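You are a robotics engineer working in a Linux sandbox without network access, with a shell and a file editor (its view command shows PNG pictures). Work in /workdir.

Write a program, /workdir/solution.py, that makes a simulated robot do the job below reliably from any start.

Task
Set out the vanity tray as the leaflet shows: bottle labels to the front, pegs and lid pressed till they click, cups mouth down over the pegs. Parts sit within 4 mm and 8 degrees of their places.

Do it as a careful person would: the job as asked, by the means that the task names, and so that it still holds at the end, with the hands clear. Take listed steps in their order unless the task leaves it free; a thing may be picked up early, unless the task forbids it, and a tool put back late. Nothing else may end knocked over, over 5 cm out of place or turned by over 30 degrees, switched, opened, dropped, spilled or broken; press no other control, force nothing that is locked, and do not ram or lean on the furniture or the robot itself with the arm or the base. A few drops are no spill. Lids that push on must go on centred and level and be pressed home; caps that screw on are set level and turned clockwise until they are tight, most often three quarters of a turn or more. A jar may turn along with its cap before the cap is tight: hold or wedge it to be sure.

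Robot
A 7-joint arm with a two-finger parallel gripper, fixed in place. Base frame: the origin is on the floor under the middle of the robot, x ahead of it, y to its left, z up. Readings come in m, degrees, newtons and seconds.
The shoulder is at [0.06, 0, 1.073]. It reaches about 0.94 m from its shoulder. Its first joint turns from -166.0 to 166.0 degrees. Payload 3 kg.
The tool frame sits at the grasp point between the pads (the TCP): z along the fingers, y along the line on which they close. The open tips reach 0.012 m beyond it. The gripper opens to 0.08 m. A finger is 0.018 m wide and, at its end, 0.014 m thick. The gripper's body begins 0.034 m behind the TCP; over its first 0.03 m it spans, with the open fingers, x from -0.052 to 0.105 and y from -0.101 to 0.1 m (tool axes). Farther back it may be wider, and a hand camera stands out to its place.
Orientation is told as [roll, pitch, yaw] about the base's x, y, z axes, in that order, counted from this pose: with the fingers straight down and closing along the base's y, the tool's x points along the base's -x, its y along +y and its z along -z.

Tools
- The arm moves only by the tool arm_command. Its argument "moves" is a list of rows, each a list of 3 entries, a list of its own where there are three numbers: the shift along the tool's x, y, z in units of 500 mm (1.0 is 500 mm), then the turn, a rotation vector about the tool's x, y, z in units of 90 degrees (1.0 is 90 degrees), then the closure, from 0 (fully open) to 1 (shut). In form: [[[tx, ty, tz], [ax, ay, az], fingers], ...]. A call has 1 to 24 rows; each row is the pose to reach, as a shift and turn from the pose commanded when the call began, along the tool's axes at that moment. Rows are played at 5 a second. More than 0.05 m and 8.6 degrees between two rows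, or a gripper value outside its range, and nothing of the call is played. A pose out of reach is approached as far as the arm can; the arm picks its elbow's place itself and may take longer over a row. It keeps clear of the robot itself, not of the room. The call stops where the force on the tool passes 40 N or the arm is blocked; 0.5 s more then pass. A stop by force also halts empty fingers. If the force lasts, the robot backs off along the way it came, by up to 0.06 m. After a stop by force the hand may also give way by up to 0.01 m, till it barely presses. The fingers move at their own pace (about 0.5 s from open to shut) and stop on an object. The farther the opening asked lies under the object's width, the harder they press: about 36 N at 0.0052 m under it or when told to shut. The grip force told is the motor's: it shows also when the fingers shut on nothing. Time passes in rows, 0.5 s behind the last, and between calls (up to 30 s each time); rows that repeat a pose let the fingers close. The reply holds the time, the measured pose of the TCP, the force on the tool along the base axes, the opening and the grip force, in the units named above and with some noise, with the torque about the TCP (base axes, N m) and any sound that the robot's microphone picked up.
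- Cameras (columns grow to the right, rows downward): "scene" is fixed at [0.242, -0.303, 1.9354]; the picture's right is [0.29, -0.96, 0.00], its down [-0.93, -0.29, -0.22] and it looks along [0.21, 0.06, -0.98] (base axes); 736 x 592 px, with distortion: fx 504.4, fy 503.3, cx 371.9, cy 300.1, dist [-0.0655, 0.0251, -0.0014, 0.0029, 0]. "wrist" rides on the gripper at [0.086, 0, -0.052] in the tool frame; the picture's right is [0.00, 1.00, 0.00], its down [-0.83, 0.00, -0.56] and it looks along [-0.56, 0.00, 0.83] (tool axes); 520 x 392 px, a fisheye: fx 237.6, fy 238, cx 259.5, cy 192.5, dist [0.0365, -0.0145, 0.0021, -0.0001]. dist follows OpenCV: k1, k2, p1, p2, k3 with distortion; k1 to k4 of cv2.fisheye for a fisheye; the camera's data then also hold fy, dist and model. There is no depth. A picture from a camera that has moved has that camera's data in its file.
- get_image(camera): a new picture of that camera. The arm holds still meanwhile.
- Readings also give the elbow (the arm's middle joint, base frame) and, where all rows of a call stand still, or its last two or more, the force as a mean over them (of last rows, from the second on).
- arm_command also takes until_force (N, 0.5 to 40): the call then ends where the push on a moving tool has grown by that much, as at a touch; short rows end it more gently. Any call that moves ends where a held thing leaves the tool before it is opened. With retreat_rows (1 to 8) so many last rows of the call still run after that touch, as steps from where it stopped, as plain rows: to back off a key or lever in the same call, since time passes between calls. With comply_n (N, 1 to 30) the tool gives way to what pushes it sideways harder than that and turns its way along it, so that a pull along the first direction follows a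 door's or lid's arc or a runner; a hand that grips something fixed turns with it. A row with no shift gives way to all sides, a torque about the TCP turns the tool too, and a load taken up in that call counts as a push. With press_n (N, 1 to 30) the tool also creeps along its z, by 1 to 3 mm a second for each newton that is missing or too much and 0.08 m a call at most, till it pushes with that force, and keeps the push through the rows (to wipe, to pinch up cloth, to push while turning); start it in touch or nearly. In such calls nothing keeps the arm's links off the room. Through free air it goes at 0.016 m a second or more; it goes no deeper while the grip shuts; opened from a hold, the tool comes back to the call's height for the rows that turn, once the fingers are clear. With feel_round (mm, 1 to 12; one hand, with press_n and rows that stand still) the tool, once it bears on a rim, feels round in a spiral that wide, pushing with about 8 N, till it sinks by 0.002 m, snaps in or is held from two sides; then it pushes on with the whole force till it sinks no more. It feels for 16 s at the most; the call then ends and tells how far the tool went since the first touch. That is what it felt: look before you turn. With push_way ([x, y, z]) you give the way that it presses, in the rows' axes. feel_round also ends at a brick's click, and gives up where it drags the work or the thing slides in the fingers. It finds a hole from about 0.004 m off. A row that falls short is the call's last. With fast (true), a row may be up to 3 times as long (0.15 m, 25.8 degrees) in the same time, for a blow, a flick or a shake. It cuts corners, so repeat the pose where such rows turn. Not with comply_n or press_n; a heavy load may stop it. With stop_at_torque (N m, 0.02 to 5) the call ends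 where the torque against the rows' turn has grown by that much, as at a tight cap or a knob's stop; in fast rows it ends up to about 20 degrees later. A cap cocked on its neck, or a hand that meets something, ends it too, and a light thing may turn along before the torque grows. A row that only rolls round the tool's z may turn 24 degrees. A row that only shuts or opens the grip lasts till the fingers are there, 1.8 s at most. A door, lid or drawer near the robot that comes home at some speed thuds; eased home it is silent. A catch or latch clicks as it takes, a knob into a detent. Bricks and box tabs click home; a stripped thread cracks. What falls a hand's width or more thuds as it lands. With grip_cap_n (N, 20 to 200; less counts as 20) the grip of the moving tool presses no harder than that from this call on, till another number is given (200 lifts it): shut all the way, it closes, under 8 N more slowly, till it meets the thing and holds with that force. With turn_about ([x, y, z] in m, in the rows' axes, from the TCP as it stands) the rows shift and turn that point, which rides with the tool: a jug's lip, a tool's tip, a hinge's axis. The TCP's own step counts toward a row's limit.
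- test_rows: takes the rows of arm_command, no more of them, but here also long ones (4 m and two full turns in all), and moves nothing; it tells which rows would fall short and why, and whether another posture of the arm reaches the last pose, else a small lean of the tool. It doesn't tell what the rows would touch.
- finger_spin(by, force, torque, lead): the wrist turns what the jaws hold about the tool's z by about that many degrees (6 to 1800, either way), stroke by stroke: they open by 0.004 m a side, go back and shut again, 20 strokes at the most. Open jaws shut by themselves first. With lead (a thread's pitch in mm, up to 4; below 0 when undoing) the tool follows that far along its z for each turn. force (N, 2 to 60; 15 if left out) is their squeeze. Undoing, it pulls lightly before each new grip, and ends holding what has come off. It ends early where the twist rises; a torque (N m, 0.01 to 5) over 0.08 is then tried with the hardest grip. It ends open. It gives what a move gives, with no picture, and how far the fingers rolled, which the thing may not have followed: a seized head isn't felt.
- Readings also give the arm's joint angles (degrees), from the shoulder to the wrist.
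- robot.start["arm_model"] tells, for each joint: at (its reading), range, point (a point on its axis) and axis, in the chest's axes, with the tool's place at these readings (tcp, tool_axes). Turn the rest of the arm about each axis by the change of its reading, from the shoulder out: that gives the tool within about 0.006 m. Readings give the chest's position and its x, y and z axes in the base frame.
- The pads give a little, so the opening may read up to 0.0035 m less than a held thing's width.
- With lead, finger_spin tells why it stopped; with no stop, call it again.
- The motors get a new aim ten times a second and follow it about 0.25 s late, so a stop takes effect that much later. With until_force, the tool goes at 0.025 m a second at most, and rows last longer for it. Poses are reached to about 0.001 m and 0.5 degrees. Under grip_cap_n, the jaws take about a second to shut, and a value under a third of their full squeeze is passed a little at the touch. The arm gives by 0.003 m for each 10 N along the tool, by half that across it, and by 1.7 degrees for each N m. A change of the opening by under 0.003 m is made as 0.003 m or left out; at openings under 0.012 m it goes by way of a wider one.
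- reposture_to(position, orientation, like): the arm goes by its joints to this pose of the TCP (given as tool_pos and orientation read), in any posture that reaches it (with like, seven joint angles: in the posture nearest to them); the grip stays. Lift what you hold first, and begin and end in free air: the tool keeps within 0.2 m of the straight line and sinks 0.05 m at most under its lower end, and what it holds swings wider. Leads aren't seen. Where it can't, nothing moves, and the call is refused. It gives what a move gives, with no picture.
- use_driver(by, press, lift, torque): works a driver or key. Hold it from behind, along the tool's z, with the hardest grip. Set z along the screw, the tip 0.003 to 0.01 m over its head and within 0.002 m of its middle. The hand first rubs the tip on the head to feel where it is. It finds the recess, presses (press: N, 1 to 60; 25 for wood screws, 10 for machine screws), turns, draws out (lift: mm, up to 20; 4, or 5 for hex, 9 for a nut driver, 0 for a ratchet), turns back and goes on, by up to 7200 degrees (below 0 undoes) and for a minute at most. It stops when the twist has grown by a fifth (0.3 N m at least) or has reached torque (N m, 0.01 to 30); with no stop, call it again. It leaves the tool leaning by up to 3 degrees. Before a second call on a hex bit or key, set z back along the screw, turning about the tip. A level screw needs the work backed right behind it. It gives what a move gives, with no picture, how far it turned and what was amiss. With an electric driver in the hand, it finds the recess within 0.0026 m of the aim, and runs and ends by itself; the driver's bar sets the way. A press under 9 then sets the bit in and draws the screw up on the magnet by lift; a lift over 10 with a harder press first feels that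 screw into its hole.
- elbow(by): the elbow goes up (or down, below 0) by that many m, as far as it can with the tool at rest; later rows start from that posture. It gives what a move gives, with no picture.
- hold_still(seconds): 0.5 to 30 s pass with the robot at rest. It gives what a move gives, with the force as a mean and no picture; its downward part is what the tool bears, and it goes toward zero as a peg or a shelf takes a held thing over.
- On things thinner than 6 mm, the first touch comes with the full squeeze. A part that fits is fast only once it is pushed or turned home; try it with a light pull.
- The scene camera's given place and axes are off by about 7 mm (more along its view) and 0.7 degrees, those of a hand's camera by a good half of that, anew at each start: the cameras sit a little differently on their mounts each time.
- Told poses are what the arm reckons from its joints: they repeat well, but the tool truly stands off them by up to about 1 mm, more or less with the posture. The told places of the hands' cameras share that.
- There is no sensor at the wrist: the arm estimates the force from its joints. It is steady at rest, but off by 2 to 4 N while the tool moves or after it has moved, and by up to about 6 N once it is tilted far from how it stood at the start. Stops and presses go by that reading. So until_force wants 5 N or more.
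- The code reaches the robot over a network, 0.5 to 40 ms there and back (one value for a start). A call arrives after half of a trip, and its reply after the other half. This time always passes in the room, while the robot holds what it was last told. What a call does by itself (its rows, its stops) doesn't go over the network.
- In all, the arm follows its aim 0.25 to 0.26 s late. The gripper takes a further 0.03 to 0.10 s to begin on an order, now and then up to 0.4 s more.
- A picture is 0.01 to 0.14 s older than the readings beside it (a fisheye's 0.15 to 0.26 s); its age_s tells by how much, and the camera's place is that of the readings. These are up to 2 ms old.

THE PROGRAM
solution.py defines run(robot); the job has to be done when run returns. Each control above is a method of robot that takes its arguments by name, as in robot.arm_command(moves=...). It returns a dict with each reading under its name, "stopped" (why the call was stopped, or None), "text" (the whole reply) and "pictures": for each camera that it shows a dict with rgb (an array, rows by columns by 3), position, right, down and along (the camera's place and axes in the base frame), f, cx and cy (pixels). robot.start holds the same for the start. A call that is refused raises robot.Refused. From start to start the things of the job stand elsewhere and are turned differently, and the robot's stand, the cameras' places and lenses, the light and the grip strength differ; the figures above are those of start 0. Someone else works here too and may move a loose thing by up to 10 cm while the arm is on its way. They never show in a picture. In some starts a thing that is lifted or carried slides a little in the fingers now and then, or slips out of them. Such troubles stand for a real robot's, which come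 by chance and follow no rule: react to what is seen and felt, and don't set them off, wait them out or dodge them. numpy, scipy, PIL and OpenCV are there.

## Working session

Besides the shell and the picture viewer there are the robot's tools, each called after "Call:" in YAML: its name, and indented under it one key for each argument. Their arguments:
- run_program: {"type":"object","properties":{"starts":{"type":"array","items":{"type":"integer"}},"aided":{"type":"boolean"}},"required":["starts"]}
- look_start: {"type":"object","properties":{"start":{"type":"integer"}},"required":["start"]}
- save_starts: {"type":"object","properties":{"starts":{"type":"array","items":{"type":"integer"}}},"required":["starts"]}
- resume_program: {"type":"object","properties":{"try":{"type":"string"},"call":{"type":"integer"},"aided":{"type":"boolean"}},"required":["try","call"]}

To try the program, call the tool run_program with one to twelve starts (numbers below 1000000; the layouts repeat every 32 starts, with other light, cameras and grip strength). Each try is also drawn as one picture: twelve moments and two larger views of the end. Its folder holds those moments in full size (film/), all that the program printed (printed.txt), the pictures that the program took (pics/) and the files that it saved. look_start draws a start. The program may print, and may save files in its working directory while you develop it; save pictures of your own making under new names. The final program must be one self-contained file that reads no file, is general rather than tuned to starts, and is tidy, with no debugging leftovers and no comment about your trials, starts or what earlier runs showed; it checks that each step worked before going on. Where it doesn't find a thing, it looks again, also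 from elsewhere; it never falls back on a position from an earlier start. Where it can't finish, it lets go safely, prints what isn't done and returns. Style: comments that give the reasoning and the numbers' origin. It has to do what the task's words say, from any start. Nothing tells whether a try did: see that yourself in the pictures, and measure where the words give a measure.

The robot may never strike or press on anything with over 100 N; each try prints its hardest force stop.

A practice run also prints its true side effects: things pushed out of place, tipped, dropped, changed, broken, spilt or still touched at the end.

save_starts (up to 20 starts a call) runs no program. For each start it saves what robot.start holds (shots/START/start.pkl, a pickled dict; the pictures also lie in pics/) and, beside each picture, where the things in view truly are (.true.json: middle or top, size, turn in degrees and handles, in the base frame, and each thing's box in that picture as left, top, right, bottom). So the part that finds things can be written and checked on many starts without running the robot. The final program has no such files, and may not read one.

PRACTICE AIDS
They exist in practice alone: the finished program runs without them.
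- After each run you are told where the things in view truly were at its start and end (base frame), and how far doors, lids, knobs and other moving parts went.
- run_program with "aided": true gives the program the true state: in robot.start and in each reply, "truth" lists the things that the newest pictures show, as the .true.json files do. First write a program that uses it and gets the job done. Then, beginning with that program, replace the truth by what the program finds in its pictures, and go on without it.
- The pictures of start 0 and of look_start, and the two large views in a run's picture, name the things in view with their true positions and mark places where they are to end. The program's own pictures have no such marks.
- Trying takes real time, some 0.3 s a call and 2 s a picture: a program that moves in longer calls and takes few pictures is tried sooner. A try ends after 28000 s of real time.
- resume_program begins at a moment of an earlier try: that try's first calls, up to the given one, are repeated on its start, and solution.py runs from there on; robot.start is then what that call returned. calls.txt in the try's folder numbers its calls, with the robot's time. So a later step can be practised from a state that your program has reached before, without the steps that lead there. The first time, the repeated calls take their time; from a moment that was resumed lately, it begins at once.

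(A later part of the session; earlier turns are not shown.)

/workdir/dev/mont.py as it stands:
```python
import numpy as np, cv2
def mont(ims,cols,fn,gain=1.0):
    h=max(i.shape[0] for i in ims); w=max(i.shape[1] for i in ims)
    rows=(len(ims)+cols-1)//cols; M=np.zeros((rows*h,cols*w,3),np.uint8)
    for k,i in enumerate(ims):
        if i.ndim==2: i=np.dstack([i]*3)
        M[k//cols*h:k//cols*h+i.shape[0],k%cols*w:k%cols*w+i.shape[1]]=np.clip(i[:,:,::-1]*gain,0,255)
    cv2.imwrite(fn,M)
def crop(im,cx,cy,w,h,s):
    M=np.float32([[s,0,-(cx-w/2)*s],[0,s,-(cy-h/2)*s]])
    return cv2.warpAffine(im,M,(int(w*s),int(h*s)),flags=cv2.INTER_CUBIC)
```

```bash
cd /workdir; cat src/d_find.py
```

```text
# ----------------------------------------------------------------------------------------------
# Finding things
# ----------------------------------------------------------------------------------------------

# Ratings. Things in their true places get 0.3 to 0.9, chance matches with other things seldom over 0.25.
GONE, FOUND, SURE, PLAIN = 0.12, 0.2, 0.28, 0.55


def note(*words):
    print(*words)


def likeness(tints, colour):
    """From 0 to 1. Shade and gloss change brightness a lot, and strong colours more than pale ones."""
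    spread = 0.075 + 0.1 * np.hypot(*colour[:2])
    apart = np.maximum(tints, np.float32([-1, -1, BLACK[2]])) - np.float32(colour)
    return np.exp(-0.5 * ((apart / np.float32([spread, spread, 0.55])) ** 2).sum(-1))


def hue_match(tints, colour):
    """From 0 to 1. It keeps what is merely grey, like the tray or a shadow, from passing for a pale colour."""
    hue = np.subtract(colour, WHITE)[:2]
    if np.linalg.norm(hue) < 0.055:
        return 1
    return np.clip(2 * (tints[..., :2] - WHITE[:2]) @ hue / (hue @ hue), 0.2, 1)


def colour_match(colour, points, views, others=()):
    """How well the pictures show this colour at these points."""
    tints = np.vstack([view.tints_at(points[view.clear(points, others)]) for view in views])
    return likeness(tints, colour).mean() if len(tints) else 0.0


class Search:
    """Seeks things on a patch of the counter.

    The pictures are laid on level planes. On the plane at the height of a thing's top, that top
    shows in its true form and in the same place in all of them, while everything else blurs."""

    def __init__(self, views, frame, size, cell, others=()):
        self.views, self.frame, self.cell, self.others = views, frame, cell, list(others)
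        x, y = (np.arange(-side / 2, side / 2, cell) for side in size)
        self.grid = np.stack(np.meshgrid(x, y, 0.0), -1)[:, :, 0].astype(np.float32)
        self.planes = {}
        self.terrain = Terrain(self.others, frame[2, 3])

    def plane(self, height):
        """At this height (mm): the edges, as doubled directions, and the tints."""
        if height not in self.planes:
            points = transform(self.frame, self.grid + height * MM * UP)
            total = np.full(points.shape[:2], 0.3, np.float32)
            edges, tints = np.zeros(total.shape, np.complex64), np.zeros(points.shape, np.float32)
            for view in self.views:
                sparse = points[1::3, 1::3]
                clear = view.clear(sparse.reshape(-1, 3), self.others).reshape(sparse.shape[:2])
                if not clear.any():
                    continue
                distance = np.linalg.norm(sparse - view.eye, axis=2)
                # A picture counts by the pixels that it spends on the place.
                weight = clear * (view.eye[2] - sparse[..., 2]).clip(0) / distance ** 3
                weight = cv2.resize(weight.astype(np.float32), points.shape[1::-1])
                blur = 0.35 * self.cell * view.focal[0] / max(distance[clear].min(), 0.1)
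                image = cv2.GaussianBlur(view.rgb, (0, 0), max(blur, 0.6))
                laid = view.sample(view.project(points)[0], image)
                slope = (cv2.Sobel(laid, -1, 1, 0) + 1j * cv2.Sobel(laid, -1, 0, 1)) / 8
                doubled = (slope ** 2).mean(2)
                # Shadows make broad slopes, edges narrow ones; the grain's are up to about 1.5.
                sharp = cv2.morphologyEx(np.sqrt(np.abs(doubled)), cv2.MORPH_TOPHAT, np.ones((5, 5))) ** 2
                edges += weight * doubled / (np.abs(doubled) + 1e-6) * sharp / (sharp + 1.5 ** 2)
                tints += weight[..., None] * view.tint(laid)
                total += weight
            self.planes[height] = edges / total, tints / total[..., None]
        return self.planes[height]

    def scan(self, thing, rest, turn):
        """Slides and turns the resting thing over the patch: the (score, pose) of each peak."""
        kind, eye = thing.kind, transform(inverse(rest), 0.4 * UP)
        points, tangents, _ = kind.shape.edges(eye)
        tangents = tangents @ rest[:3, :3].T
        crown = np.flatnonzero(~kind.shape.hides(eye, points, -0.4 * MM) & (np.abs(tangents[:, 2]) < 0.7))
        crown = crown[::len(crown) // 90 + 1]
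        points, tangents, core = transform(rest, points[crown]), tangents[crown], kind.colour_points(rest)
        size = np.linalg.norm(points[:, :2], axis=1).max()
        turn = turn or (np.pi if lying(rest) else kind.period * DEG / 2)
        yaws = np.arange(-turn, turn, 1.5 * self.cell / size) if turn else [0.0]
        pad = int(size / self.cell) + 3
        rows, columns = self.grid.shape[:2]

        def padded(image):
            return np.pad(cv2.GaussianBlur(image.astype(np.float32), (0, 0), 0.7), pad)

        def windows(images, samples):
            corners = (np.rint(samples[:, :2] / self.cell).astype(int) + pad).tolist()
            return [image[row:row + rows, column:column + columns] for image, (column, row) in zip(images, corners)]

        def at_levels(samples, make):
            levels = [3 * round(z / MM / 3) for z in samples[:, 2]]
            images = {z: padded(make(*self.plane(z))) for z in set(levels)}
            return [images[z] for z in levels]

        real, imaginary = (at_levels(points, lambda edges, _: part(edges)) for part in (np.real, np.imag))
        colours = at_levels(core, lambda _, seen: likeness(seen, thing.colour) ** 0.5 * hue_match(seen, thing.colour))
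        best, best_yaw = np.full((rows, columns), -1.0, np.float32), np.zeros((rows, columns))
        for yaw in yaws:
            axes = rotation(yaw * UP).T
            x, y, _ = (tangents @ axes).T
            score = np.zeros((rows, columns), np.float32)
            for images, factors in ((real, y * y - x * x), (imaginary, -2 * x * y)):
                for window, factor in zip(windows(images, points @ axes), factors / len(points)):
                    cv2.scaleAdd(window, factor, score, score)
            if len(core):
                score *= sum(windows(colours, core @ axes)) / len(core)
            best_yaw[score > best] = yaw
            best = np.maximum(best, score)
        peaks = np.argwhere((best == cv2.dilate(best, np.ones((7, 7), np.uint8))) & (best > 0.01))
        peaks = sorted(map(tuple, peaks), key=lambda at: -best[at])[:20]
        return [(best[at], self.frame @ upright(*self.grid[at], best_yaw[at]) @ rest) for at in peaks]

    def candidates(self, thing, count, rests=(np.eye(4),), turn=None):
        """The likeliest poses of the thing, resting in one of these ways and turned by up to turn."""
        peaks = [peak for rest in rests for peak in self.scan(thing, rest, turn)]
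        return [T for _, T in sorted(peaks, key=lambda peak: -peak[0])[:count]]


def ways_to_rest(kind):
    """The poses in which a thing may be found over a point of the counter, in groups by likelihood."""
    yield [kind.resting()] * (kind is not SIGN)
    if kind.holds:
        on_tray = (TRAY_FLOOR, TRAY_TOP)
        yield [kind.resting(*lie) for lie in kind.lies]
        yield [kind.resting(*lie, level) for lie in kind.lies + ((0, 0),) * (kind is not SIGN) for level in on_tray]
        # With one end up on something, in steps that the search can tell apart.
        length = kind.length / MM
        slopes = np.degrees(np.arcsin(np.arange(12, min(0.7 * length, 110), 12) / length))
        yield [kind.resting(tip + side * slope, spin, level) for tip, spin in kind.lies
               for slope in slopes for side in (-1, 1) for level in (0, TRAY_TOP - 4)
               ] + [kind.resting(90, 90 + roll) for roll in (-20, 20) if kind is SIGN]


def leanings(kind, T):
    """Poses of a thing that leans, with its top where it is when it stands at T."""
    top = pose(kind.length * UP)
    return [T @ top @ pose(axes=rotation(lean * DEG * way)) @ inverse(top)
            for lean in (6, 12, 19, 27) for way in circle(1, 0, sides=8)]


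def cells_first(T, views, others):
    """The caddy's pose, rolled by quarter turns till its cells are where the pictures show them.
    Its sides are as wide as its top, and dark too, but of a log brightness of -1.6 against -2.6."""
    def blackness(T):
        top = transform(T, np.array(list(product(range(-36, 37, 12), range(-18, 19, 9), [CADDY_TOP]))) * MM)
        return sum((-2 - view.tints_at(top[view.clear(top, others)])[:, 2]).sum()
                   for view in views if unit(view.eye - top.mean(0)) @ T[:3, 2] > 0.3)

    middle = pose(CADDY.length / 2 * UP)
    rolled = [T @ middle @ stepped([0, 0, 0, roll * DEG, 0, 0]) @ inverse(middle) for roll in (90, -90, 180)]
    note("   black", [round(blackness(each)) for each in [T] + rolled])
    return max([T] + rolled, key=blackness)


def top_first(kind, T, views, others):
    """A lying part's pose, turned end for end if need be. The long boxes have yellow tops, and
    the others have their names printed near their tops."""
    width, thickness, length = np.ptp(kind.shape.corners(), axis=0)
    turned = kind.end_for_end(T)
    if kind.shape.cones:
        note("   ends", [sum(view.confirms(kind.shape, each, others) for view in views) for each in (T, turned)])
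        # An edge that should show and does not counts against a pose.
        return max(T, turned, key=lambda each: sum(
            view.confirms(kind.shape, each, others) - 0.25 * len(view.visible_edges(kind.shape, each, others)[0])
            for view in views))
    if kind in (KIT, COMB):
        top = [(length - 2 * MM) * UP]
        return max(T, turned, key=lambda each: colour_match(YELLOW, transform(each, top), views, others))
    marks = np.zeros(2)
    for view, side in product(views, (-1, 1)):
        across, along = np.meshgrid(np.linspace(-0.35, 0.35, 15) * width, np.linspace(0.76, 0.85, 9) * length)
        ends = transform(T, [np.stack([across, 0 * across + side * thickness / 2, z], -1)
                             for z in (along, length - along)])
        sight = view.eye - ends.mean((0, 1, 2))
        if view.clear(ends[:, ::4, ::7].reshape(-1, 3), others).all():
            weight = max(side * T[:3, 1] @ unit(sight) - 0.2, 0) / (sight @ sight)
            marks += weight * view.tints_at(ends)[..., 2].std(2).mean(1)
    note("   marks", marks)
    return T if marks[0] >= marks[1] else turned


ROUND_ABOUT = np.arange(0, 360, 2) * DEG       # a bottle's wall, counted from its -y ...
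LABEL_LEVELS = np.arange(21.0, 57.0, 0.5)       # ... and the heights (mm) of its label


def label_band(half_width):
    """For each turn of the label: where round the wall a centred mark of this half width is."""
    apart = np.abs(wrap(ROUND_ABOUT[:, None] - ROUND_ABOUT)) / DEG
    return np.clip((half_width - apart) / 6 + 0.5, 0, 1)


def unrolled(T, view, others):
    """The wall of a bottle at T, laid flat: its tints, its print, and how squarely each column shows."""
    normals = np.stack([np.sin(ROUND_ABOUT), -np.cos(ROUND_ABOUT), 0 * ROUND_ABOUT], 1)
    wall = transform(T, (13.9 * normals[:, None] + LABEL_LEVELS[:, None] * UP) * MM)
    facing = (unit(view.eye - wall.mean(1)) * (normals @ T[:3, :3].T)).sum(1)
    clear = view.clear(wall[:, 4::8].reshape(-1, 3), others).reshape(len(wall), -1).all(1)
    tints = view.tints_at(wall)
    # Print is darker than the blank paper over and under it, whatever the shading.
    ink = cv2.morphologyEx(cv2.GaussianBlur(tints[..., 2], (0, 0), 1.5), cv2.MORPH_BLACKHAT, np.ones((1, 19)))
    return tints, ink, facing * clear


def label_misfit(bottle, view, others):
    """For each turn of the label: how badly that would explain a picture from afar.

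    The label is pale paper that reaches 62 degrees to either side; on the white bottle only its
    lines of print show."""
    tints, ink, facing = unrolled(bottle.pose, view, others)
    distance = np.linalg.norm(view.eye - bottle.pose[:3, 3] - 0.04 * UP)
    # A column counts by the square of the pixels that a degree of it takes up.
    weight = (facing > 0.25) * (0.1 * facing / distance) ** 2
    if bottle.colour != WHITE:
        own = np.array(bottle.colour[:2])
        paper = np.clip(1.6 - 2 * np.median(tints[..., :2], 1) @ own / (own @ own), 0, 1)
        return 3 * (label_band(62) - paper) ** 2 @ weight
    # Blank wall shows up to 0.012 of ink. Print fades into that between 0.6 and 0.3 pixels to the
    # millimetre, so in such a picture it tells little if there is none to be seen.
    legible, misfit = np.clip(view.focal[0] * MM * facing.max() / distance / 0.3 - 1, 0, 1), 0
    for level, half_width in bottle.lines:
        line = grey_closing(ink[:, np.abs(LABEL_LEVELS - level) < 2.6].max(1), 5, mode="wrap")
        seen, wanted = np.clip((line - 0.012) / 0.02, 0, 1), label_band(half_width - 2)
        misfit += (seen * (1 - wanted) + legible * wanted * (1 - seen)) @ weight
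    return misfit


def label_turn(bottle, sightings, others):
    """The label's turn from close by, in (view, bottle's pose) pairs; None if its print does not show."""
    expected = sum(label_band(half_width)[..., None] * np.exp(-0.5 * ((LABEL_LEVELS - level) / 1.5) ** 2)
                   for level, half_width in bottle.lines)[..., 5:-7].reshape(len(ROUND_ABOUT), -1)
    match = 0
    for view, T in sightings:
        _, ink, facing = unrolled(T, view, others)
        ink = ink[:, 5:-7]      # without the paper's edges
        weight = np.repeat(np.clip(facing / max(facing.max(), 0.3) - 0.4, 0, 0.25), ink.shape[1]) + 1e-9
        weight /= weight.sum()
        seen, wanted = ink.ravel() - ink.ravel() @ weight, expected - (expected @ weight)[:, None]
        match += wanted @ (weight * seen) / np.sqrt((wanted ** 2 @ weight + 1e-3) * (seen ** 2 @ weight + 1e-6))
    # A label that faces the camera correlates by 0.6 to 0.9, a bare wall by under 0.3.
    return wrap(ROUND_ABOUT[match.argmax()]) if match.max() > 0.5 * len(sightings) else None


def swayed(kind, place):
    """The poses that the sign can have in a slot, from tipped against one side to the other.
    It is so thin that a fit which starts over a degree off takes one of its faces for the other."""
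    if kind is not SIGN or not place.host:
        return []
    most = 1.7 * MM / place.depth       # its play, over the slot's depth
    return [place.pose @ stepped([0, tip * place.depth / 2, 0, tip, 0, 0])
            for tip in np.linspace(-most, most, 2 * int(most / DEG) + 1)]


def caught(kind, place):
    """The poses in which a part can come to rest at its place without being properly in."""
    if kind is SIGN and place.host:
        # It can stick with one corner in its slot, which is 62 mm long, and its edge on the slot's end.
        cocked, (forward, *_, back) = [], swayed(kind, place)
        for side, slope in product((-1, 1), np.radians(range(12, 44, 6))):
            inside = min(place.depth / np.sin(slope), 62 * MM * np.cos(slope))
            cocked.append(pose((side * 31 * MM, 0, place.depth), rotation((0, -side * slope, 0)))
                          @ pose((side * (30 * MM - inside), 0, 0)))
        return [T @ turn for T in (forward, back) for turn in cocked]
    half = kind.shape.corners()[:, :2].max(0)
    if half.min() < 15 * MM or not 0 < place.depth < 12 * MM:
        return []           # a slim part would fall either in or over
    poses = []
    for way in np.array([(1, 0, 0), (-1, 0, 0), (0, 1, 0), (0, -1, 0)]):    # the side that is up on the rim
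        reach = half @ np.abs(way[:2])
        tipped = pose(-reach * way, rotation(np.cross(way, UP) * np.arcsin(place.depth / (2 * reach))))
        poses.append(place.pose @ tipped @ pose((reach + 2.5 * MM) * way))
    return poses


def least(misfit):
    """The index of the best turn. Where several fit alike, as on a side not yet seen, the middle one."""
    return (gaussian_filter1d(misfit, 1, mode="wrap") + 0.02 * gaussian_filter1d(misfit, 20, mode="wrap")).argmin()


@dataclass
class Sighting:
    pose: np.ndarray = None
    rating: float = 0
    host: Thing = None      # what the thing seems to stand in


def likeliest(*sightings):
    return max(sightings, key=lambda sighting: sighting.rating, default=Sighting())


class World:
    """What is known of where things are."""

    def __init__(self):
        self.things = make_things()
        self.tray = self.things["tray"]
        self.counter = COUNTER
        self.extent = None      # the part of the counter on which things were found
        self.carried = None

    def standing(self, *but):
        return [thing for thing in self.things.values()
                if thing.pose is not None and thing is not self.carried and thing not in but]

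    def obstacles(self, *but):
        return [(thing.kind.shape, thing.pose) for thing in self.standing(*but)]

    def terrain(self, *but):
        return Terrain(self.obstacles(*but), self.counter)

    def put(self, thing, T):
        """Sets a thing's pose, and with it those of all that stands in it."""
        for other in self.contents(thing):
            self.put(other, T @ inverse(thing.pose) @ other.pose)
        thing.pose = T

    def seats(self, thing):
        host, *place = thing.seat
        return [Place(upright(*np.array(place) * MM, turn * DEG), self.things[host], thing.depth * MM)
                for turn in thing.turns]

    def ready_for(self, thing):
        """Whether what the part goes into, or over, is in place."""
        needed = self.things[thing.covers or thing.seat[0]]
        return needed is self.tray or needed.seated

    def check_seat(self, thing):
        """Notes whether the part is where it belongs, by somewhat less than the task allows."""
        def sits_in(seat):
            turn = lean_of(thing.pose) if len(thing.turns) > 2 else gap(thing.pose, seat.pose)[1]
            return gap(thing.pose, seat.pose)[0] < 3.5 * MM and lean_of(thing.pose) < 6 * DEG and turn < 7 * DEG

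        thing.seated = (bool(thing.seat) and self.ready_for(thing) and (thing.clicked or not thing.clicks)
                        and any(map(sits_in, self.seats(thing))))
        if thing.seated:
            thing.host = self.things[thing.seat[0]]

    def contents(self, thing):
        return [other for other in self.things.values() if other.host is thing]

    def forget(self, thing):
        thing.pose = None
        for each in [thing] + self.contents(thing):
            each.host, each.seated = None, False

    def refine(self, thing, T, views, doubt=3 * MM, free=False):
        """Fits a resting thing that is within about doubt of T: its pose and a rating from 0 to 1.
        If free, its height and lean are as doubtful as its place."""
        kind, others = thing.kind, self.obstacles(thing)
        corners = transform(T, kind.shape.corners())
        middle = (corners.min(0) + corners.max(0)) / 2
        views = sorted((view for view in views if view.project(corners)[1].any()),
                       key=lambda view: np.linalg.norm(view.eye - middle))[:7]
        if not views:
            return T, 0.0
        reach = np.clip(1.5 * doubt * views[0].focal[0] / np.linalg.norm(views[0].eye - middle), 3, 14)
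        size = np.linalg.norm(corners[:, :2] - middle[:2], axis=1).max()
        turn = doubt / size if kind.period or lean_of(T) > 10 * DEG else 0
        if kind is SIGN and lean_of(T) < 20 * DEG:
            turn = 0.2 * DEG    # its slot tells its turn better than its own edges do
        # The slim things that come in holders have play there, and may lean.
        height, lean = 0.5 * MM, 1.5 * DEG if thing.home or lean_of(T) > 2 * DEG else 0
        if free:
            height, lean = doubt, 5 * DEG
        elif abs(lean_of(T) - 90 * DEG) < 0.1 * DEG:    # it lies flat on something level
            height, lean = 0.1 * MM, 0
        T, fit = fit_pose(kind.shape, T, views, [doubt, doubt, height, lean, lean, turn],
                          np.rint(np.geomspace(reach, 2, 4 + 3 * free)), others)
        colour = colour_match(thing.colour, kind.colour_points(T), views, others) if thing.colour else 1
        return T, fit.support * colour * min(fit.count / 30, 1)

    def realign(self, host, views):
        """Measures anew, from close by, what a part is about to be set into."""
        start, doubt = host.pose, 1.5 * MM
        if host.seated:     # what it holds may hide it, but it has little play in its pocket
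            self.realign(host.host, views)
            start, doubt = min((seat.pose for seat in self.seats(host)), key=lambda T: gap(T, host.pose)[1]), 0.7 * MM
        self.put(host, self.refine(host, start, views, doubt)[0])
        note("  host", host.name, 1000 * (host.pose[:3, 3] - start[:3, 3]))

    def vacant(self, thing, T):
        """Whether no other thing is known to be where this one would be."""
        inner = transform(T, thing.kind.shape.corners().mean(0)[None])
        return not any(shape.hides(transform(inverse(at), inner + MM), transform(inverse(at), inner), 0)[0]
                       for shape, at in self.obstacles(thing, *self.contents(thing)))

    def best(self, thing, guesses, views, doubt=3 * MM, free=False):
        rated = [self.refine(thing, T, views, doubt, free) for T in guesses]
        return max(rated, key=lambda pair: pair[1], default=(None, 0.0))

    def remeasure(self, thing, views, doubt=3 * MM):
        """Fits a thing that should be where it was."""
        sways = [T for place in self.places(thing) if place.host is thing.host for T in swayed(thing.kind, place)]
        return self.best(thing, [thing.pose] + sways, views, 0.5 * MM if sways else doubt)

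    def missing(self, things, view):
        """Those of these things whose places the picture shows well, but not them."""
        gone = []
        for thing in things:
            others = self.obstacles(thing)
            core = thing.kind.colour_points(thing.pose)
            if (len(core) and np.linalg.norm(core.mean(0) - view.eye) < 0.33 and view.clear(core, others).mean() > 0.7
                    and len(view.visible_edges(thing.kind.shape, thing.pose, others)[0]) >= 30):
                rating = self.remeasure(thing, [view])[1]
                if rating < 0.25: note(f"   review {thing.name} {rating:.2f} at {np.linalg.norm(core.mean(0) - view.eye):.2f}", _n())
                if rating < GONE:
                    gone.append(thing)
        return gone

    def home(self, thing):
        holder, x, z = thing.home
        return Place(pose((x * MM, 0, z * MM)), self.things[holder], 0.03)

    def places(self, thing):
        """What a part can stand in, as far as that has been found: its holder, and its seat."""
        places = ([self.home(thing)] if thing.home else []) + (self.seats(thing)[:1] if thing.seat else [])
        return [place for place in places if place.host.pose is not None]

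    def search_for(self, thing, search, groups=4):
        """The likeliest pose on the patch. The odder a pose, the more it has to show."""
        kind, doubt = thing.kind, 1.2 * search.cell

        def sighting(guess, oddness, free=False):
            T, rating = self.refine(thing, guess, search.views, doubt, free)
            return Sighting(T, rating * (1 if search.terrain.bears(kind, T) else 0.7) - oddness)

        best, guesses = Sighting(), []
        for oddness, rests in zip(0.03 * np.arange(groups), ways_to_rest(kind)):
            new = [T for T in search.candidates(thing, 12, rests) if self.vacant(thing, T)][:8]
            found = likeliest(*(sighting(T, oddness) for T in new))
            note(f"   search {thing.name} {oddness:.2f} {len(rests)} {found.rating:.2f}")
            best = likeliest(best, found)
            if best.rating > PLAIN and not lying(best.pose):
                return best
            if new:
                guesses += [found.pose] + (new[:6] if lying(found.pose) else leanings(kind, found.pose))
        if groups > 3 and kind.holds:   # it may be propped on a rim, or lean on another part
            found = likeliest(*(sighting(T, 0.1, free=True) for T in guesses))
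            note(f"   search free {found.rating:.2f}")
            best = likeliest(best, found)
        return best

    def search_round(self, thing, near, views):
        """Seeks a thing within 14 cm of this pose."""
        kind = thing.kind
        size = np.linalg.norm(kind.shape.corners()[:, :2], axis=1).max()
        cell = np.clip(size / 25, 2.5 * MM, 5 * MM)
        there = Sighting(*self.refine(thing, near, views, 1.2 * cell))
        note(f"   relocate {thing.name} there {there.rating:.2f}")
        if thing.host:
            still = Sighting(*self.remeasure(thing, views), thing.host)
            if still.rating > max(there.rating - 0.1, FOUND) and gap(still.pose, thing.pose)[0] < 4 * MM:
                return still
        patch = (0.28 + max(2 * size, kind.length),) * 2
        others = self.obstacles(thing, *self.contents(thing))
        search = Search(views, upright(*kind.middle(near)[:2], self.counter), patch, cell, others)
        options = [self.search_for(thing, search)]
        if search.terrain.bears(kind, there.pose):
            options.append(Sighting(there.pose, there.rating - 0.03 * lying(near)))
        # It may have fallen back into its holder, or into its seat.
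        for place in self.places(thing):
            if gap(place.pose, near)[0] < 0.14:
                T, rating = self.best(thing, [place.pose] + swayed(kind, place) + caught(kind, place), views, 1.5 * MM)
                options.append(Sighting(T, rating + 0.03, place.host))
        return likeliest(*options)

    def whole_counter(self, views, *but):
        return Search(views, self.tray.pose @ pose((0, 0.03, 0)), (1.36, 0.66), 2.5 * MM, self.obstacles(*but))

    def accept(self, thing, sighting, views):
        """Takes a sighting for true, and settles what the thing's form leaves open."""
        T, last, kind = sighting.pose, thing.pose, thing.kind
        if kind is CADDY:
            rolled = cells_first(T, views, self.obstacles(thing))
            T = T if rolled is T else self.best(thing, kind.doubles(rolled), views, 6 * MM, free=True)[0]
        elif lying(T):
            T = top_first(kind, T, views, self.obstacles(thing))
            if kind is SIGN:
                thing.turns = (0, 180)      # its faces are printed alike
        if last is not None and not lying(last) and not lying(T):
            # Of the turns that look alike, the nearest: what stands in the thing has not changed sides.
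            turn = yaw_of(T) - yaw_of(last)
            T = T @ upright(0, 0, 0, (wrap(turn, kind.period * DEG) if kind.period else 0) - turn)
        if last is None or gap(T, last)[0] > 4 * MM:
            thing.seated, thing.clicked, thing.label = False, False, 0
        thing.host = sighting.host
        self.put(thing, T)
        self.read_label(thing, views)

    def read_label(self, thing, views):
        """Adds these pictures to what is known of a bottle's label, and turns its pose to match."""
        if thing.kind is BOTTLE and not thing.seated and not lying(thing.pose):
            misfit = thing.label + sum(label_misfit(thing, view, self.obstacles(thing)) for view in views)
            thing.label = np.roll(misfit, -least(misfit))
            thing.pose = thing.pose @ upright(0, 0, 0, ROUND_ABOUT[least(misfit)])

    def take_stock(self, views):
        """Finds the things that have no pose yet, standing as they were handed out."""
        def settle(thing, sighting):
            if sighting.rating < 0.3: note("found", thing.name, round(sighting.rating, 2))
            if sighting.rating > FOUND:
                self.accept(thing, sighting, views)

        leaflet = self.things["leaflet"]
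        if leaflet.pose is None:    # it stands behind the tray, facing the front
            search = Search(views, self.tray.pose @ pose((0.1, 0.25, 0)), (1.0, 0.4), 5 * MM, self.obstacles())
            settle(leaflet, Sighting(*self.best(leaflet, search.candidates(leaflet, 3, turn=35 * DEG), views, 8 * MM)))
        # White things show faintly on the white counter, so they are sought once the rest is masked.
        for white in (False, True):
            search = self.whole_counter(views)
            for thing in self.things.values():
                if thing.pose is None and thing is not leaflet and (thing.colour == WHITE) == white:
                    home = thing.home and self.home(thing)
                    if home and home.host.pose is not None:
                        sways = swayed(thing.kind, home)
                        T, rating = self.best(thing, sways or [home.pose], views, 0.5 * MM if sways else 2 * MM)
                        settle(thing, Sighting(T, rating, home.host))
                    if thing.pose is None:
                        settle(thing, self.search_for(thing, search, groups=1))
```

```bash
cd /workdir; cat dev/common.py; cat dev/t13.py; cat /tmp/s1.py; echo ------; cat /tmp/s2.py; ls runs | tail -30; cat dev/hook.py
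```

```text
import sys,glob,pickle,json,os,time
sys.path.insert(0,'/workdir/dev')
for f in sorted(glob.glob('/workdir/src/[a-y]_*.py')):
    exec(compile(open(f).read(),f,'exec'),globals())
from mont import *
_n=lambda:0
_nudged=nudged
def nudged(T,step,frame=None): return _nudged(T,np.asarray(step))
np.set_printoptions(precision=4,suppress=True,linewidth=170)
def overlay(view,items,s=4,box=None,gain=1.3,size=None,others=()):
    pts=[view.visible_edges(sh,T,others)[1] for sh,T in items]
    allp=np.vstack(pts)
    if box is None:
        if len(allp)==0: return np.zeros((10,10,3),np.uint8)
        lo,hi=allp.min(0)-8,allp.max(0)+8; c=(lo+hi)/2; w,h=hi-lo
        if size: s=size/max(w,h); w=h=max(w,h)
    else: c=np.array(box[:2]); w,h=box[2:]
    im=crop(np.clip(view.rgb*gain,0,255).astype(np.uint8),c[0],c[1],w,h,s)
    cols=[(255,0,0),(0,255,0),(0,80,255),(255,0,255),(255,255,0),(0,255,255)]
    for k,p in enumerate(pts):
        for u in (p-(c-[w/2,h/2]))*s: cv2.circle(im,(int(u[0]*16),int(u[1]*16)),16 if s>1.6 else 8,cols[k%6],-1,cv2.LINE_AA,4)
    return im
def ortho(view,T,xr,yr,z,s):
    X,Y=np.meshgrid(np.arange(xr[0],xr[1],1/s),np.arange(yr[1],yr[0],-1/s))
    px,ok=view.project(transform(T,np.stack([X,Y,0*X+z],-1)*MM))
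    return view.sample(px,view.rgb,cv2.INTER_CUBIC)*ok[...,None]
def fit_shape(builder,par,T,views,reaches=(5,4,3,2,2),fixed=(),psig=(4,4,0,0,0,5),others=()):
    keys=[k for k in par if k not in fixed]; par=dict(par)
    sig=np.concatenate([np.array(psig)*np.array([MM]*3+[DEG]*3),np.full(len(keys),3.0)])+1e-9
    for reach in reaches:
        sh=builder(**par); M=[]
        for v in views:
            eye=transform(inverse(T),v.eye); P,tn,ho=sh.edges(eye); k=~sh.hides(eye,P,-0.4*MM); k[k]=v.clear(transform(T,P[k]),others)
            _,px,nr,ho=v.visible_edges(sh,T,others); o,s=v.steps(px,nr,ho,reach); M.append((v,eye,k,nr,(px*nr).sum(1)+o,s))
        def res(z):
            d=z*sig; s2=builder(**{**par,**{k:par[k]+d[6+i] for i,k in enumerate(keys)}}); T2=nudged(T,d[:6],pose(T[:3,3]))
            return np.concatenate([(v.project(transform(T2,s2.edges(eye)[0][k]))[0]*nr).sum(1)-f for v,eye,k,nr,f,s in M])
        z=np.zeros(len(sig)); r=res(z); J=[]
        for e in np.eye(len(z)):
            try: J.append((res(2e-3*e)-r)/2e-3)
            except Exception: J.append((res(-2e-3*e)-r)/-2e-3)
        J=np.stack(J,1); w0=np.concatenate([m[5] for m in M])
        for k in np.geomspace(reach*.6,0.5,6):
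            w=w0/(1+((r+J@z)/k)**2)**2; H=J.T@(J*w[:,None])+np.eye(len(z)); z=-np.linalg.solve(H,J.T@(w*r))
        d=z*sig; T=nudged(T,d[:6],pose(T[:3,3]))
        for i,k in enumerate(keys): par[k]+=d[6+i]
    sd=np.sqrt(np.diag(np.linalg.inv(H)))*sig
    print('  pos',T[:3,3],round(yaw_of(T)/DEG,1),' '.join(f'{k}={par[k]:.1f}({sd[6+i]:.1f})' for i,k in enumerate(keys)),'support %.2f'%((w0*(abs(r+J@z)<.8)).mean()))
    return par,T
def load_run(d,first=0,last=None):
    L=pickle.load(open(d+'/log.pkl','rb')); views=[]
    fs=sorted(glob.glob(d+'/pics/*_wrist.png'),key=lambda f:int(os.path.basename(f).split('_')[0]))
    metas=[m for m in L['pics'] if m['camera']=='wrist']; fs=fs[len(fs)-len(metas):]
    for f,m in list(zip(fs,metas))[first:last]:
        p=json.load(open(f[:-4]+'.json')); p['rgb']=cv2.imread(f)[:,:,::-1].copy()
        if 'tool' in m: v=View(p,m['tool'],L['mount'],m['width'])
        else:
            told=pose(p['position'],Rotation.from_matrix(np.transpose([p['right'],p['down'],p['along']])).as_matrix())
            v=View(p,told@inverse(L['mount']),L['mount']@L['mount_error'],m['width'])
        v.meta=m; v.file=f; views.append(v)
    return L,views
def truth_of(L):
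    out=[]
    for tr in [L['start'].get('truth')]+[m['truth'] for m in L['pics']]:
        if not tr: continue
        if isinstance(tr,dict):
            lists=[tr['things']] if 'things' in tr else [x['things'] if isinstance(x,dict) else x for x in tr.values()]
        else: lists=[tr]
        for l in lists:
            for t in l:
                if 'centre' in t and not any(o['name']==t['name'] and np.linalg.norm(np.subtract(o['centre'],t['centre']))<0.005 for o in out): out.append(t)
    return out
SURVEYS={int(d.split('start')[1]):d for d in sorted(glob.glob('/workdir/runs/00[78]_start*'))}
TN={'caddy':'amenity caddy','dispenser':'hand wash dispenser','yellow carton':'shower cap carton','pink carton':'cotton bud carton','teal kit':'teal dental kit','orange kit':'orange dental kit','soap':'lavender soap','shampoo':'shampoo miniature','shower gel':'shower gel miniature','body lotion':'body lotion miniature','left cup':'rinse cup','right cup':'rinse cup','dish':'china soap dish','conditioner':'conditioner miniature','jar':'cotton pad jar','comb':'comb carton','sign':'welcome sign','left peg':'cup peg','right peg':'cup peg','lid':'wooden jar lid'}
def truth_err(th,tr):
    c=transform(th.pose,(th.kind.shape.corners().min(0)+th.kind.shape.corners().max(0))/2)
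    ts=[t for t in tr if t['name']==TN.get(th.name)]
    if not ts: return None
    t=min(ts,key=lambda t:np.linalg.norm(c-t['centre']))
    per=360 if th.kind is BOTTLE else th.kind.period
    return (c-t['centre'])*1000, (wrap(yaw_of(th.pose)/DEG-t['yaw'],per) if per else 0)
def judge(view,sh,T,size=380,others=(),gain=1.3):
    P,px,nr,ho=view.visible_edges(sh,T,others); o,s=view.steps(px,nr,ho,2)
    if not len(px): return np.zeros((size,size,3),np.uint8)
    lo,hi=px.min(0)-8,px.max(0)+8; c=(lo+hi)/2; w=max(hi-lo); k=size/w
    g=view.rgb*gain if gain else 255*(view.rgb/255)**0.55
    im=crop(np.clip(g,0,255).astype(np.uint8),c[0],c[1],w,w,k)
    im=cv2.resize(im,(size,size))
    for u,oo,ss in zip((px-(c-w/2))*k,o,s): cv2.circle(im,(int(u[0]*16),int(u[1]*16)),20,(0,255,0) if ss>0.5 and abs(oo)<0.8 else (255,255,0) if ss>0.5 else (255,0,0),-1,cv2.LINE_AA,4)
    return im
def fit_groups(builder,par,groups,reaches=(4,3,2,2),fixed=()):
    """groups: [ [(view, T_world)], psig, others(list per view) ]; each group's poses move together in the part's own frame"""
    keys=[k for k in par if k not in fixed]; par=dict(par); G=len(groups)
    sig=np.concatenate([np.array(g[1])*np.array([MM]*3+[DEG]*3) for g in groups]+[np.full(len(keys),2.0)])+1e-9
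    D=[np.eye(4) for g in groups]
    for reach in reaches:
        sh=builder(**par); M=[]
        for gi,g in enumerate(groups):
            for v,T0,others in g[0]:
                T=T0@D[gi]; eye=transform(inverse(T),v.eye); P,tn,ho=sh.edges(eye); k=~sh.hides(eye,P,-0.4*MM); k[k]=v.clear(transform(T,P[k]),others)
                _,px,nr,ho=v.visible_edges(sh,T,others); o,s=v.steps(px,nr,ho,reach); M.append((gi,T,v,eye,k,nr,(px*nr).sum(1)+o,s))
        def res(z):
            d=z*sig; s2=builder(**{**par,**{k:par[k]+d[6*G+i] for i,k in enumerate(keys)}})
            return np.concatenate([(v.project(transform(T@pose(d[6*gi:6*gi+3],rotation(d[6*gi+3:6*gi+6])),s2.edges(eye)[0][k]))[0]*nr).sum(1)-f for gi,T,v,eye,k,nr,f,s in M])
        z=np.zeros(len(sig)); r=res(z); J=[]
        for e in np.eye(len(z)):
            try: J.append((res(2e-3*e)-r)/2e-3)
            except Exception: J.append((res(-2e-3*e)-r)/-2e-3)
        J=np.stack(J,1); w0=np.concatenate([m[-1] for m in M])
        for k in np.geomspace(reach*.6,0.5,6):
            w=w0/(1+((r+J@z)/k)**2)**2; H=J.T@(J*w[:,None])+np.eye(len(z)); z=-np.linalg.solve(H,J.T@(w*r))
        d=z*sig
        for gi in range(G): D[gi]=D[gi]@pose(d[6*gi:6*gi+3],rotation(d[6*gi+3:6*gi+6]))
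        for i,k in enumerate(keys): par[k]+=d[6*G+i]
    sd=np.sqrt(np.diag(np.linalg.inv(H)))*sig
    print('  ',' '.join(f'{k}={par[k]:.1f}({sd[6*G+i]:.1f})' for i,k in enumerate(keys)),'support %.2f'%((w0*(abs(r+J@z)<.8)).mean()), [ (x[:3,3]*1000).round(1).tolist() for x in D])
    return par,D
def groups_of(V,n,W):
    """hover view; closed+gauge views (same pose in the hand); later views of it seated"""
    idx=[i for i,v in enumerate(V) if v.meta['holding']==n]
    oth=lambda v:[(W[k].kind.shape,p) for k,p in v.meta['poses'].items() if k!=n and p is not None]
    hv=V[idx[0]-1]; held=V[idx[0]+1].meta['held']; yaw=3 if W[n].kind.period else 0
    G=[([(hv,V[idx[0]].meta['poses'][n],oth(hv))],(2,2,.2,0,0,yaw)),([(V[i],V[i].tool@held,oth(V[i])) for i in idx[:2]],(2,2,.3,.2,.2,yaw))]
    T=V[min(idx[-1]+2,len(V)-1)].meta['poses'][n]
    later=[v for v in V[idx[-1]+1:] if np.linalg.norm(v.eye-T[:3,3])<0.24 and len(v.visible_edges(W[n].kind.shape,T,oth(v))[0])>30]
    later=later[:1]+later[1::max(1,len(later)//6)]
    return G+[([(v,T,oth(v)) for v in later],(2,2,.5,0.2,0.2,yaw))]
exec(open('/workdir/dev/common.py').read())
for n in map(int,sys.argv[1:]):
    L,V=load_run(SURVEYS[n],0,14); tr=truth_of(L); t0=time.time()
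    N=[]; note=lambda *w:N.append(w)
    W=World(); W.tray.pose=L['tray']; W.counter=L['counter']; W.take_stock(V)
    bad=[]
    for th in W.things.values():
        if th.pose is None: bad.append(th.name+' MISSING'); continue
        e=truth_err(th,tr)
        if e and (np.linalg.norm(e[0][:2])>3.5 or abs(e[1])>5 or th.name=='conditioner') and 'peg' not in th.name: bad.append('%s %.0fmm %.0fdeg %.1f'%(th.name,np.linalg.norm(e[0][:2]),e[1],getattr(th,'lead',0)))
    print(n,'%.0fs'%(time.time()-t0),bad,'low:',[(w[1],float('%.2f'%w[2])) for w in N if w[0]=='found'])
    pickle.dump(({k:t.pose for k,t in W.things.items()},W.counter,L['start']),open(f'tmp/world{n}.pkl','wb'))
exec(open('/workdir/dev/common.py').read())
np.set_printoptions(precision=0,suppress=True)
W=make_things()
n_all=0
for d in sorted(glob.glob('runs/03[0-9]_*')):
    if not os.path.exists(d+'/log.pkl'): continue
    L=pickle.load(open(d+'/log.pkl','rb')); P=L['pics']; seq=[]
    for i,m in enumerate(P+[dict(holding=None)]):
        if m['holding']: seq.append(m); continue
        if len(seq)>=3:
            n=seq[0]['holding']; c=W[n].kind.shape.corners(); mid=(c.min(0)+c.max(0))/2; out=[]
            for k in seq:
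                ts=[t for t in k['truth'] or [] if t['name']==TN[n] and 'centre' in t]
                if not ts: out.append(None); continue
                bel=transform(k['tool']@k['held'],mid); t=min(ts,key=lambda t:np.linalg.norm(bel-t['centre']))
                out.append((k['call'],t['tilt'],transform(inverse(k['tool']),np.array(t['centre']))*1000,round(lean_of(k['tool']@k['held'])/DEG)))
            if all(out) and out[0][1]<45:
                n_all+=1
                if any(o[1]>2 for o in out): print(d[5:],n,' | '.join('%d t%d/%d %s'%(o[0],o[1],o[3],o[2]-out[0][2]) for o in out[:1]+out[2::2]))
        seq=[]
print(n_all)
------
exec(open('/workdir/dev/common.py').read())
import re
np.set_printoptions(precision=0,suppress=True)
W=make_things()
for d in sorted(glob.glob('runs/02[4-9]_*')+glob.glob('runs/03[0-59]_*')):
    if not os.path.exists(d+'/log.pkl') or not os.path.exists(d+'/notes.txt'): continue
    L=pickle.load(open(d+'/log.pkl','rb')); P={m['call']:m for m in L['pics']}
    call=None; k=0
    for l in open(d+'/notes.txt'):
        if l.startswith('  closed'): k=0
        if l.startswith('  lowered'): k+=1
        m=re.match(r'  gauge (\S+) .* slid (\S+) (\[.*\]) (\d+)$',l.rstrip())
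        if m: call=int(m[4]); g=m
        m=re.match(r'  refit (\S+) turned (\S+) (\[.*\]) (\d+)',l)
        if m and call in P:
            p=P[call]; n=p['holding']
            if not n: continue
            c=call
            while c-1 in P and P[c-1]['holding'] or c-1 not in P: c-=1
            while c not in P: c+=1
            f=P[c]; 
            def tr(q):
                bel=W[n].kind.middle(q['tool']@q['held']); ts=[t for t in q['truth'] or [] if t['name']==TN[n] and 'centre' in t]
                return min(ts,key=lambda t:np.linalg.norm(bel-t['centre'])) if ts else None
            t=tr(p); t0=tr(f)
            lyingo=lean_of(f['tool']@f['held'])>0.7
            acc=float(m[2])>float(m[1])+(0.1 if k or lyingo else 0.25)
            if acc or (t and t['tilt']>2 and t['tilt']<45):
                nxt=[q for cc,q in sorted(P.items()) if cc>call][0]; t2=tr({**nxt,'held':p['held']})
                print(d[5:],n,call,'LY' if lyingo else '  ','landings',k,'sup',m[1],'slid',g[2],'turned',m[2],m[3],m[4],'ACC' if acc else '','true tilt',t and t['tilt'],'believed',round(lean_of(p['tool']@p['held'])/DEG),'next',t2 and t2['tilt'], 'held' if nxt['holding'] else '')
034_start67
034_start73
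034_start74
034_start75
034_start78
034_start79
034_start80
034_start81
034_start83
035_start66
035_start73
035_start78
035_start80
035_start96
035_start97
036_start73
037_start73
038_start73
039_start132
039_start133
039_start134
039_start135
039_start136
039_start137
039_start140
039_start141
039_start145
039_start146
039_start148
039_start149


# ---- development logging (never in the final file)
import time as _time
_T = {}
import pickle as _pickle, traceback as _tb, base64 as _b64
_LOG = {"pics": [], "calls": [], "states": {}}
_STATE = None
_ONLY = []
_DROP = []
_DROPPING = []
#STATE
_TN={'caddy':'amenity caddy','dispenser':'hand wash dispenser','yellow carton':'shower cap carton','pink carton':'cotton bud carton','teal kit':'teal dental kit','orange kit':'orange dental kit','soap':'lavender soap','shampoo':'shampoo miniature','shower gel':'shower gel miniature','body lotion':'body lotion miniature','left cup':'rinse cup','right cup':'rinse cup','dish':'china soap dish','conditioner':'conditioner miniature','jar':'cotton pad jar','comb':'comb carton','sign':'welcome sign','left peg':'cup peg','right peg':'cup peg','lid':'wooden jar lid'}
_BASE = _STATE["call"] if _STATE else 0
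def _n(): return _BASE + len(_LOG["calls"])
class _Spy:
    def __init__(s, r): s.r = r; s.start = _STATE["start"] if _STATE else r.start; s.Refused = r.Refused
    def __getattr__(s, n):
        def call(**kw):
            if len(_LOG["calls"]) > 1300 + 100 * _DROPS or sum(x.startswith("TROUBLE") for x in _NOTES) > 7 + 2 * _DROPS: raise SystemError("dev guard")
            dropping = n == "arm_command" and _DROPPING and _DROPPING.pop()
            if dropping:
                rows = kw["moves"]; k = min(int(np.random.default_rng(_n()).choice([2, 2, 3, 3, 3, 4, 4, 5, 5, 6, 8, 12])), len(rows) - 5)
                wide = max(1 - (_JOB[0].arm.width + 0.012) / 0.08, 0)
                kw = dict(moves=rows[:k] + [[r[0], r[1], wide] for r in (rows[k], rows[k + 1], rows[k + 2], rows[k + 2])] + [rows[k + 2]] * 4)
            _t0 = _time.time(); out = getattr(s.r, n)(**kw); _e = _T.setdefault(n, [0, 0.0]); _e[0] += 1; _e[1] += _time.time() - _t0; out['wall'] = _time.time() - _t0
            if dropping: out["stopped"] = "DROPPED in row %d: the held thing left the tool" % k; note("   at", out["tool_pos"])
            j = _JOB[0]
            if n == "get_image":
                _LOG["pics"].append(dict(width=j.arm.width, tool=j.arm.tool, truth=out.get("truth"), call=_n() + 1, camera=kw["camera"],
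                    poses={k: t.pose for k, t in j.world.things.items()}, holding=j.load and j.load.thing.name, held=j.load and j.load.pose))
            _LOG["calls"].append((n, kw, {k: v for k, v in out.items() if k not in ("pictures", "truth")}))
            if out.get("heard"): note("   HEARD", out["heard"], "call", _n())
            if out.get("stopped") and "as much as was asked" not in out["stopped"] and "bears again" not in out["stopped"]: note("   STOPPED", out["stopped"][:70], "call", _n())
            return out
        return call
_JOB = []
_init = Job.__init__
def _init2(self, robot):
    _JOB.append(self); _init(self, robot)
    if _STATE:
        self.arm.state, self.arm.opening, self.arm.mount = _STATE["arm"]
        if "joint angles" in robot.r.start: self.arm.state = robot.r.start
        self.arm.aimed = self.arm.tool
        self.world.counter = _STATE["counter"]; self.world.extent = Delaunay(_STATE["extent"])
        for k, (p, host, seated, label) in _STATE["things"].items():
            t = self.world.things[k]; t.pose, t.host, t.seated, t.label = p, host and self.world.things[host], seated, label
        self.survey = lambda: None
Job.__init__ = _init2
_see = Job.see_to
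def _see2(self, thing):
    if not thing.seated:
        w, a = self.world, self.arm
        st = {k: v for k, v in a.robot.start.items() if k not in ("pictures", "truth")}
        st["pictures"] = {"wrist": {k: v for k, v in a.robot.start["pictures"]["wrist"].items() if k != "rgb"}}
        _LOG["states"].setdefault(thing.name, dict(call=_n(), start=st, arm=({k: v for k, v in a.state.items() if k not in ("pictures", "truth")}, a.opening, a.mount),
            counter=w.counter, extent=w.extent.points, things={k: (t.pose, t.host and t.host.name, t.seated, t.label) for k, t in w.things.items()}))
    if _ONLY and thing.name not in _ONLY: return
    _see(self, thing)
Job.see_to = _see2
_DROPS = len(_DROP)
_follow, _travel = Arm.follow, Job.travel
def _travel2(self, goal):
    if self.load and self.load.thing.name in _DROP:
        _DROP.remove(self.load.thing.name); _DROPPING.append(True)
    _travel(self, goal)
Job.travel = _travel2
_seek = Job.seek
def _seek2(self, thing):
    _seek(self, thing)
    found = thing.pose is not None
    for t in _LOG["pics"][-1].get("truth") or []:
        if t["name"] == _TN.get(thing.name) and "centre" in t: note("   TRUTH", thing.name, t["centre"], "tilt", t["tilt"], "yaw", t["yaw"], t["foot_top_z"], "err", 1000 * (thing.kind.middle(thing.pose) - t["centre"]) if found else None, "lean", round(lean_of(thing.pose) / DEG) if found else 0)
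Job.seek = _seek2
_run = run
def run(robot):
    np.set_printoptions(precision=1, suppress=True, linewidth=200)
    _t0 = _time.time()
    try:
        _run(_Spy(robot))
    except Exception:
        print(_tb.format_exc()); raise
    finally:
        note('TIMES', round(_time.time() - _t0), 'cpu', round(_time.process_time()), {k: (v[0], round(v[1])) for k, v in _T.items()})
        j = _JOB[0]
        _LOG.update(base=_BASE, mount=j.arm.mount, tray=j.world.tray.pose, counter=j.world.counter, start={k: v for k, v in j.arm.robot.start.items() if k != "pictures"},
                    end={k: (t.pose, t.seated) for k, t in j.world.things.items()})
        _pickle.dump(_LOG, open("log.pkl", "wb"))

_NOTES = []
def note(*w):
    _NOTES.append(" ".join(str(x) for x in w)); open("notes.txt", "w").write("\n".join(_NOTES) + "\n")
```

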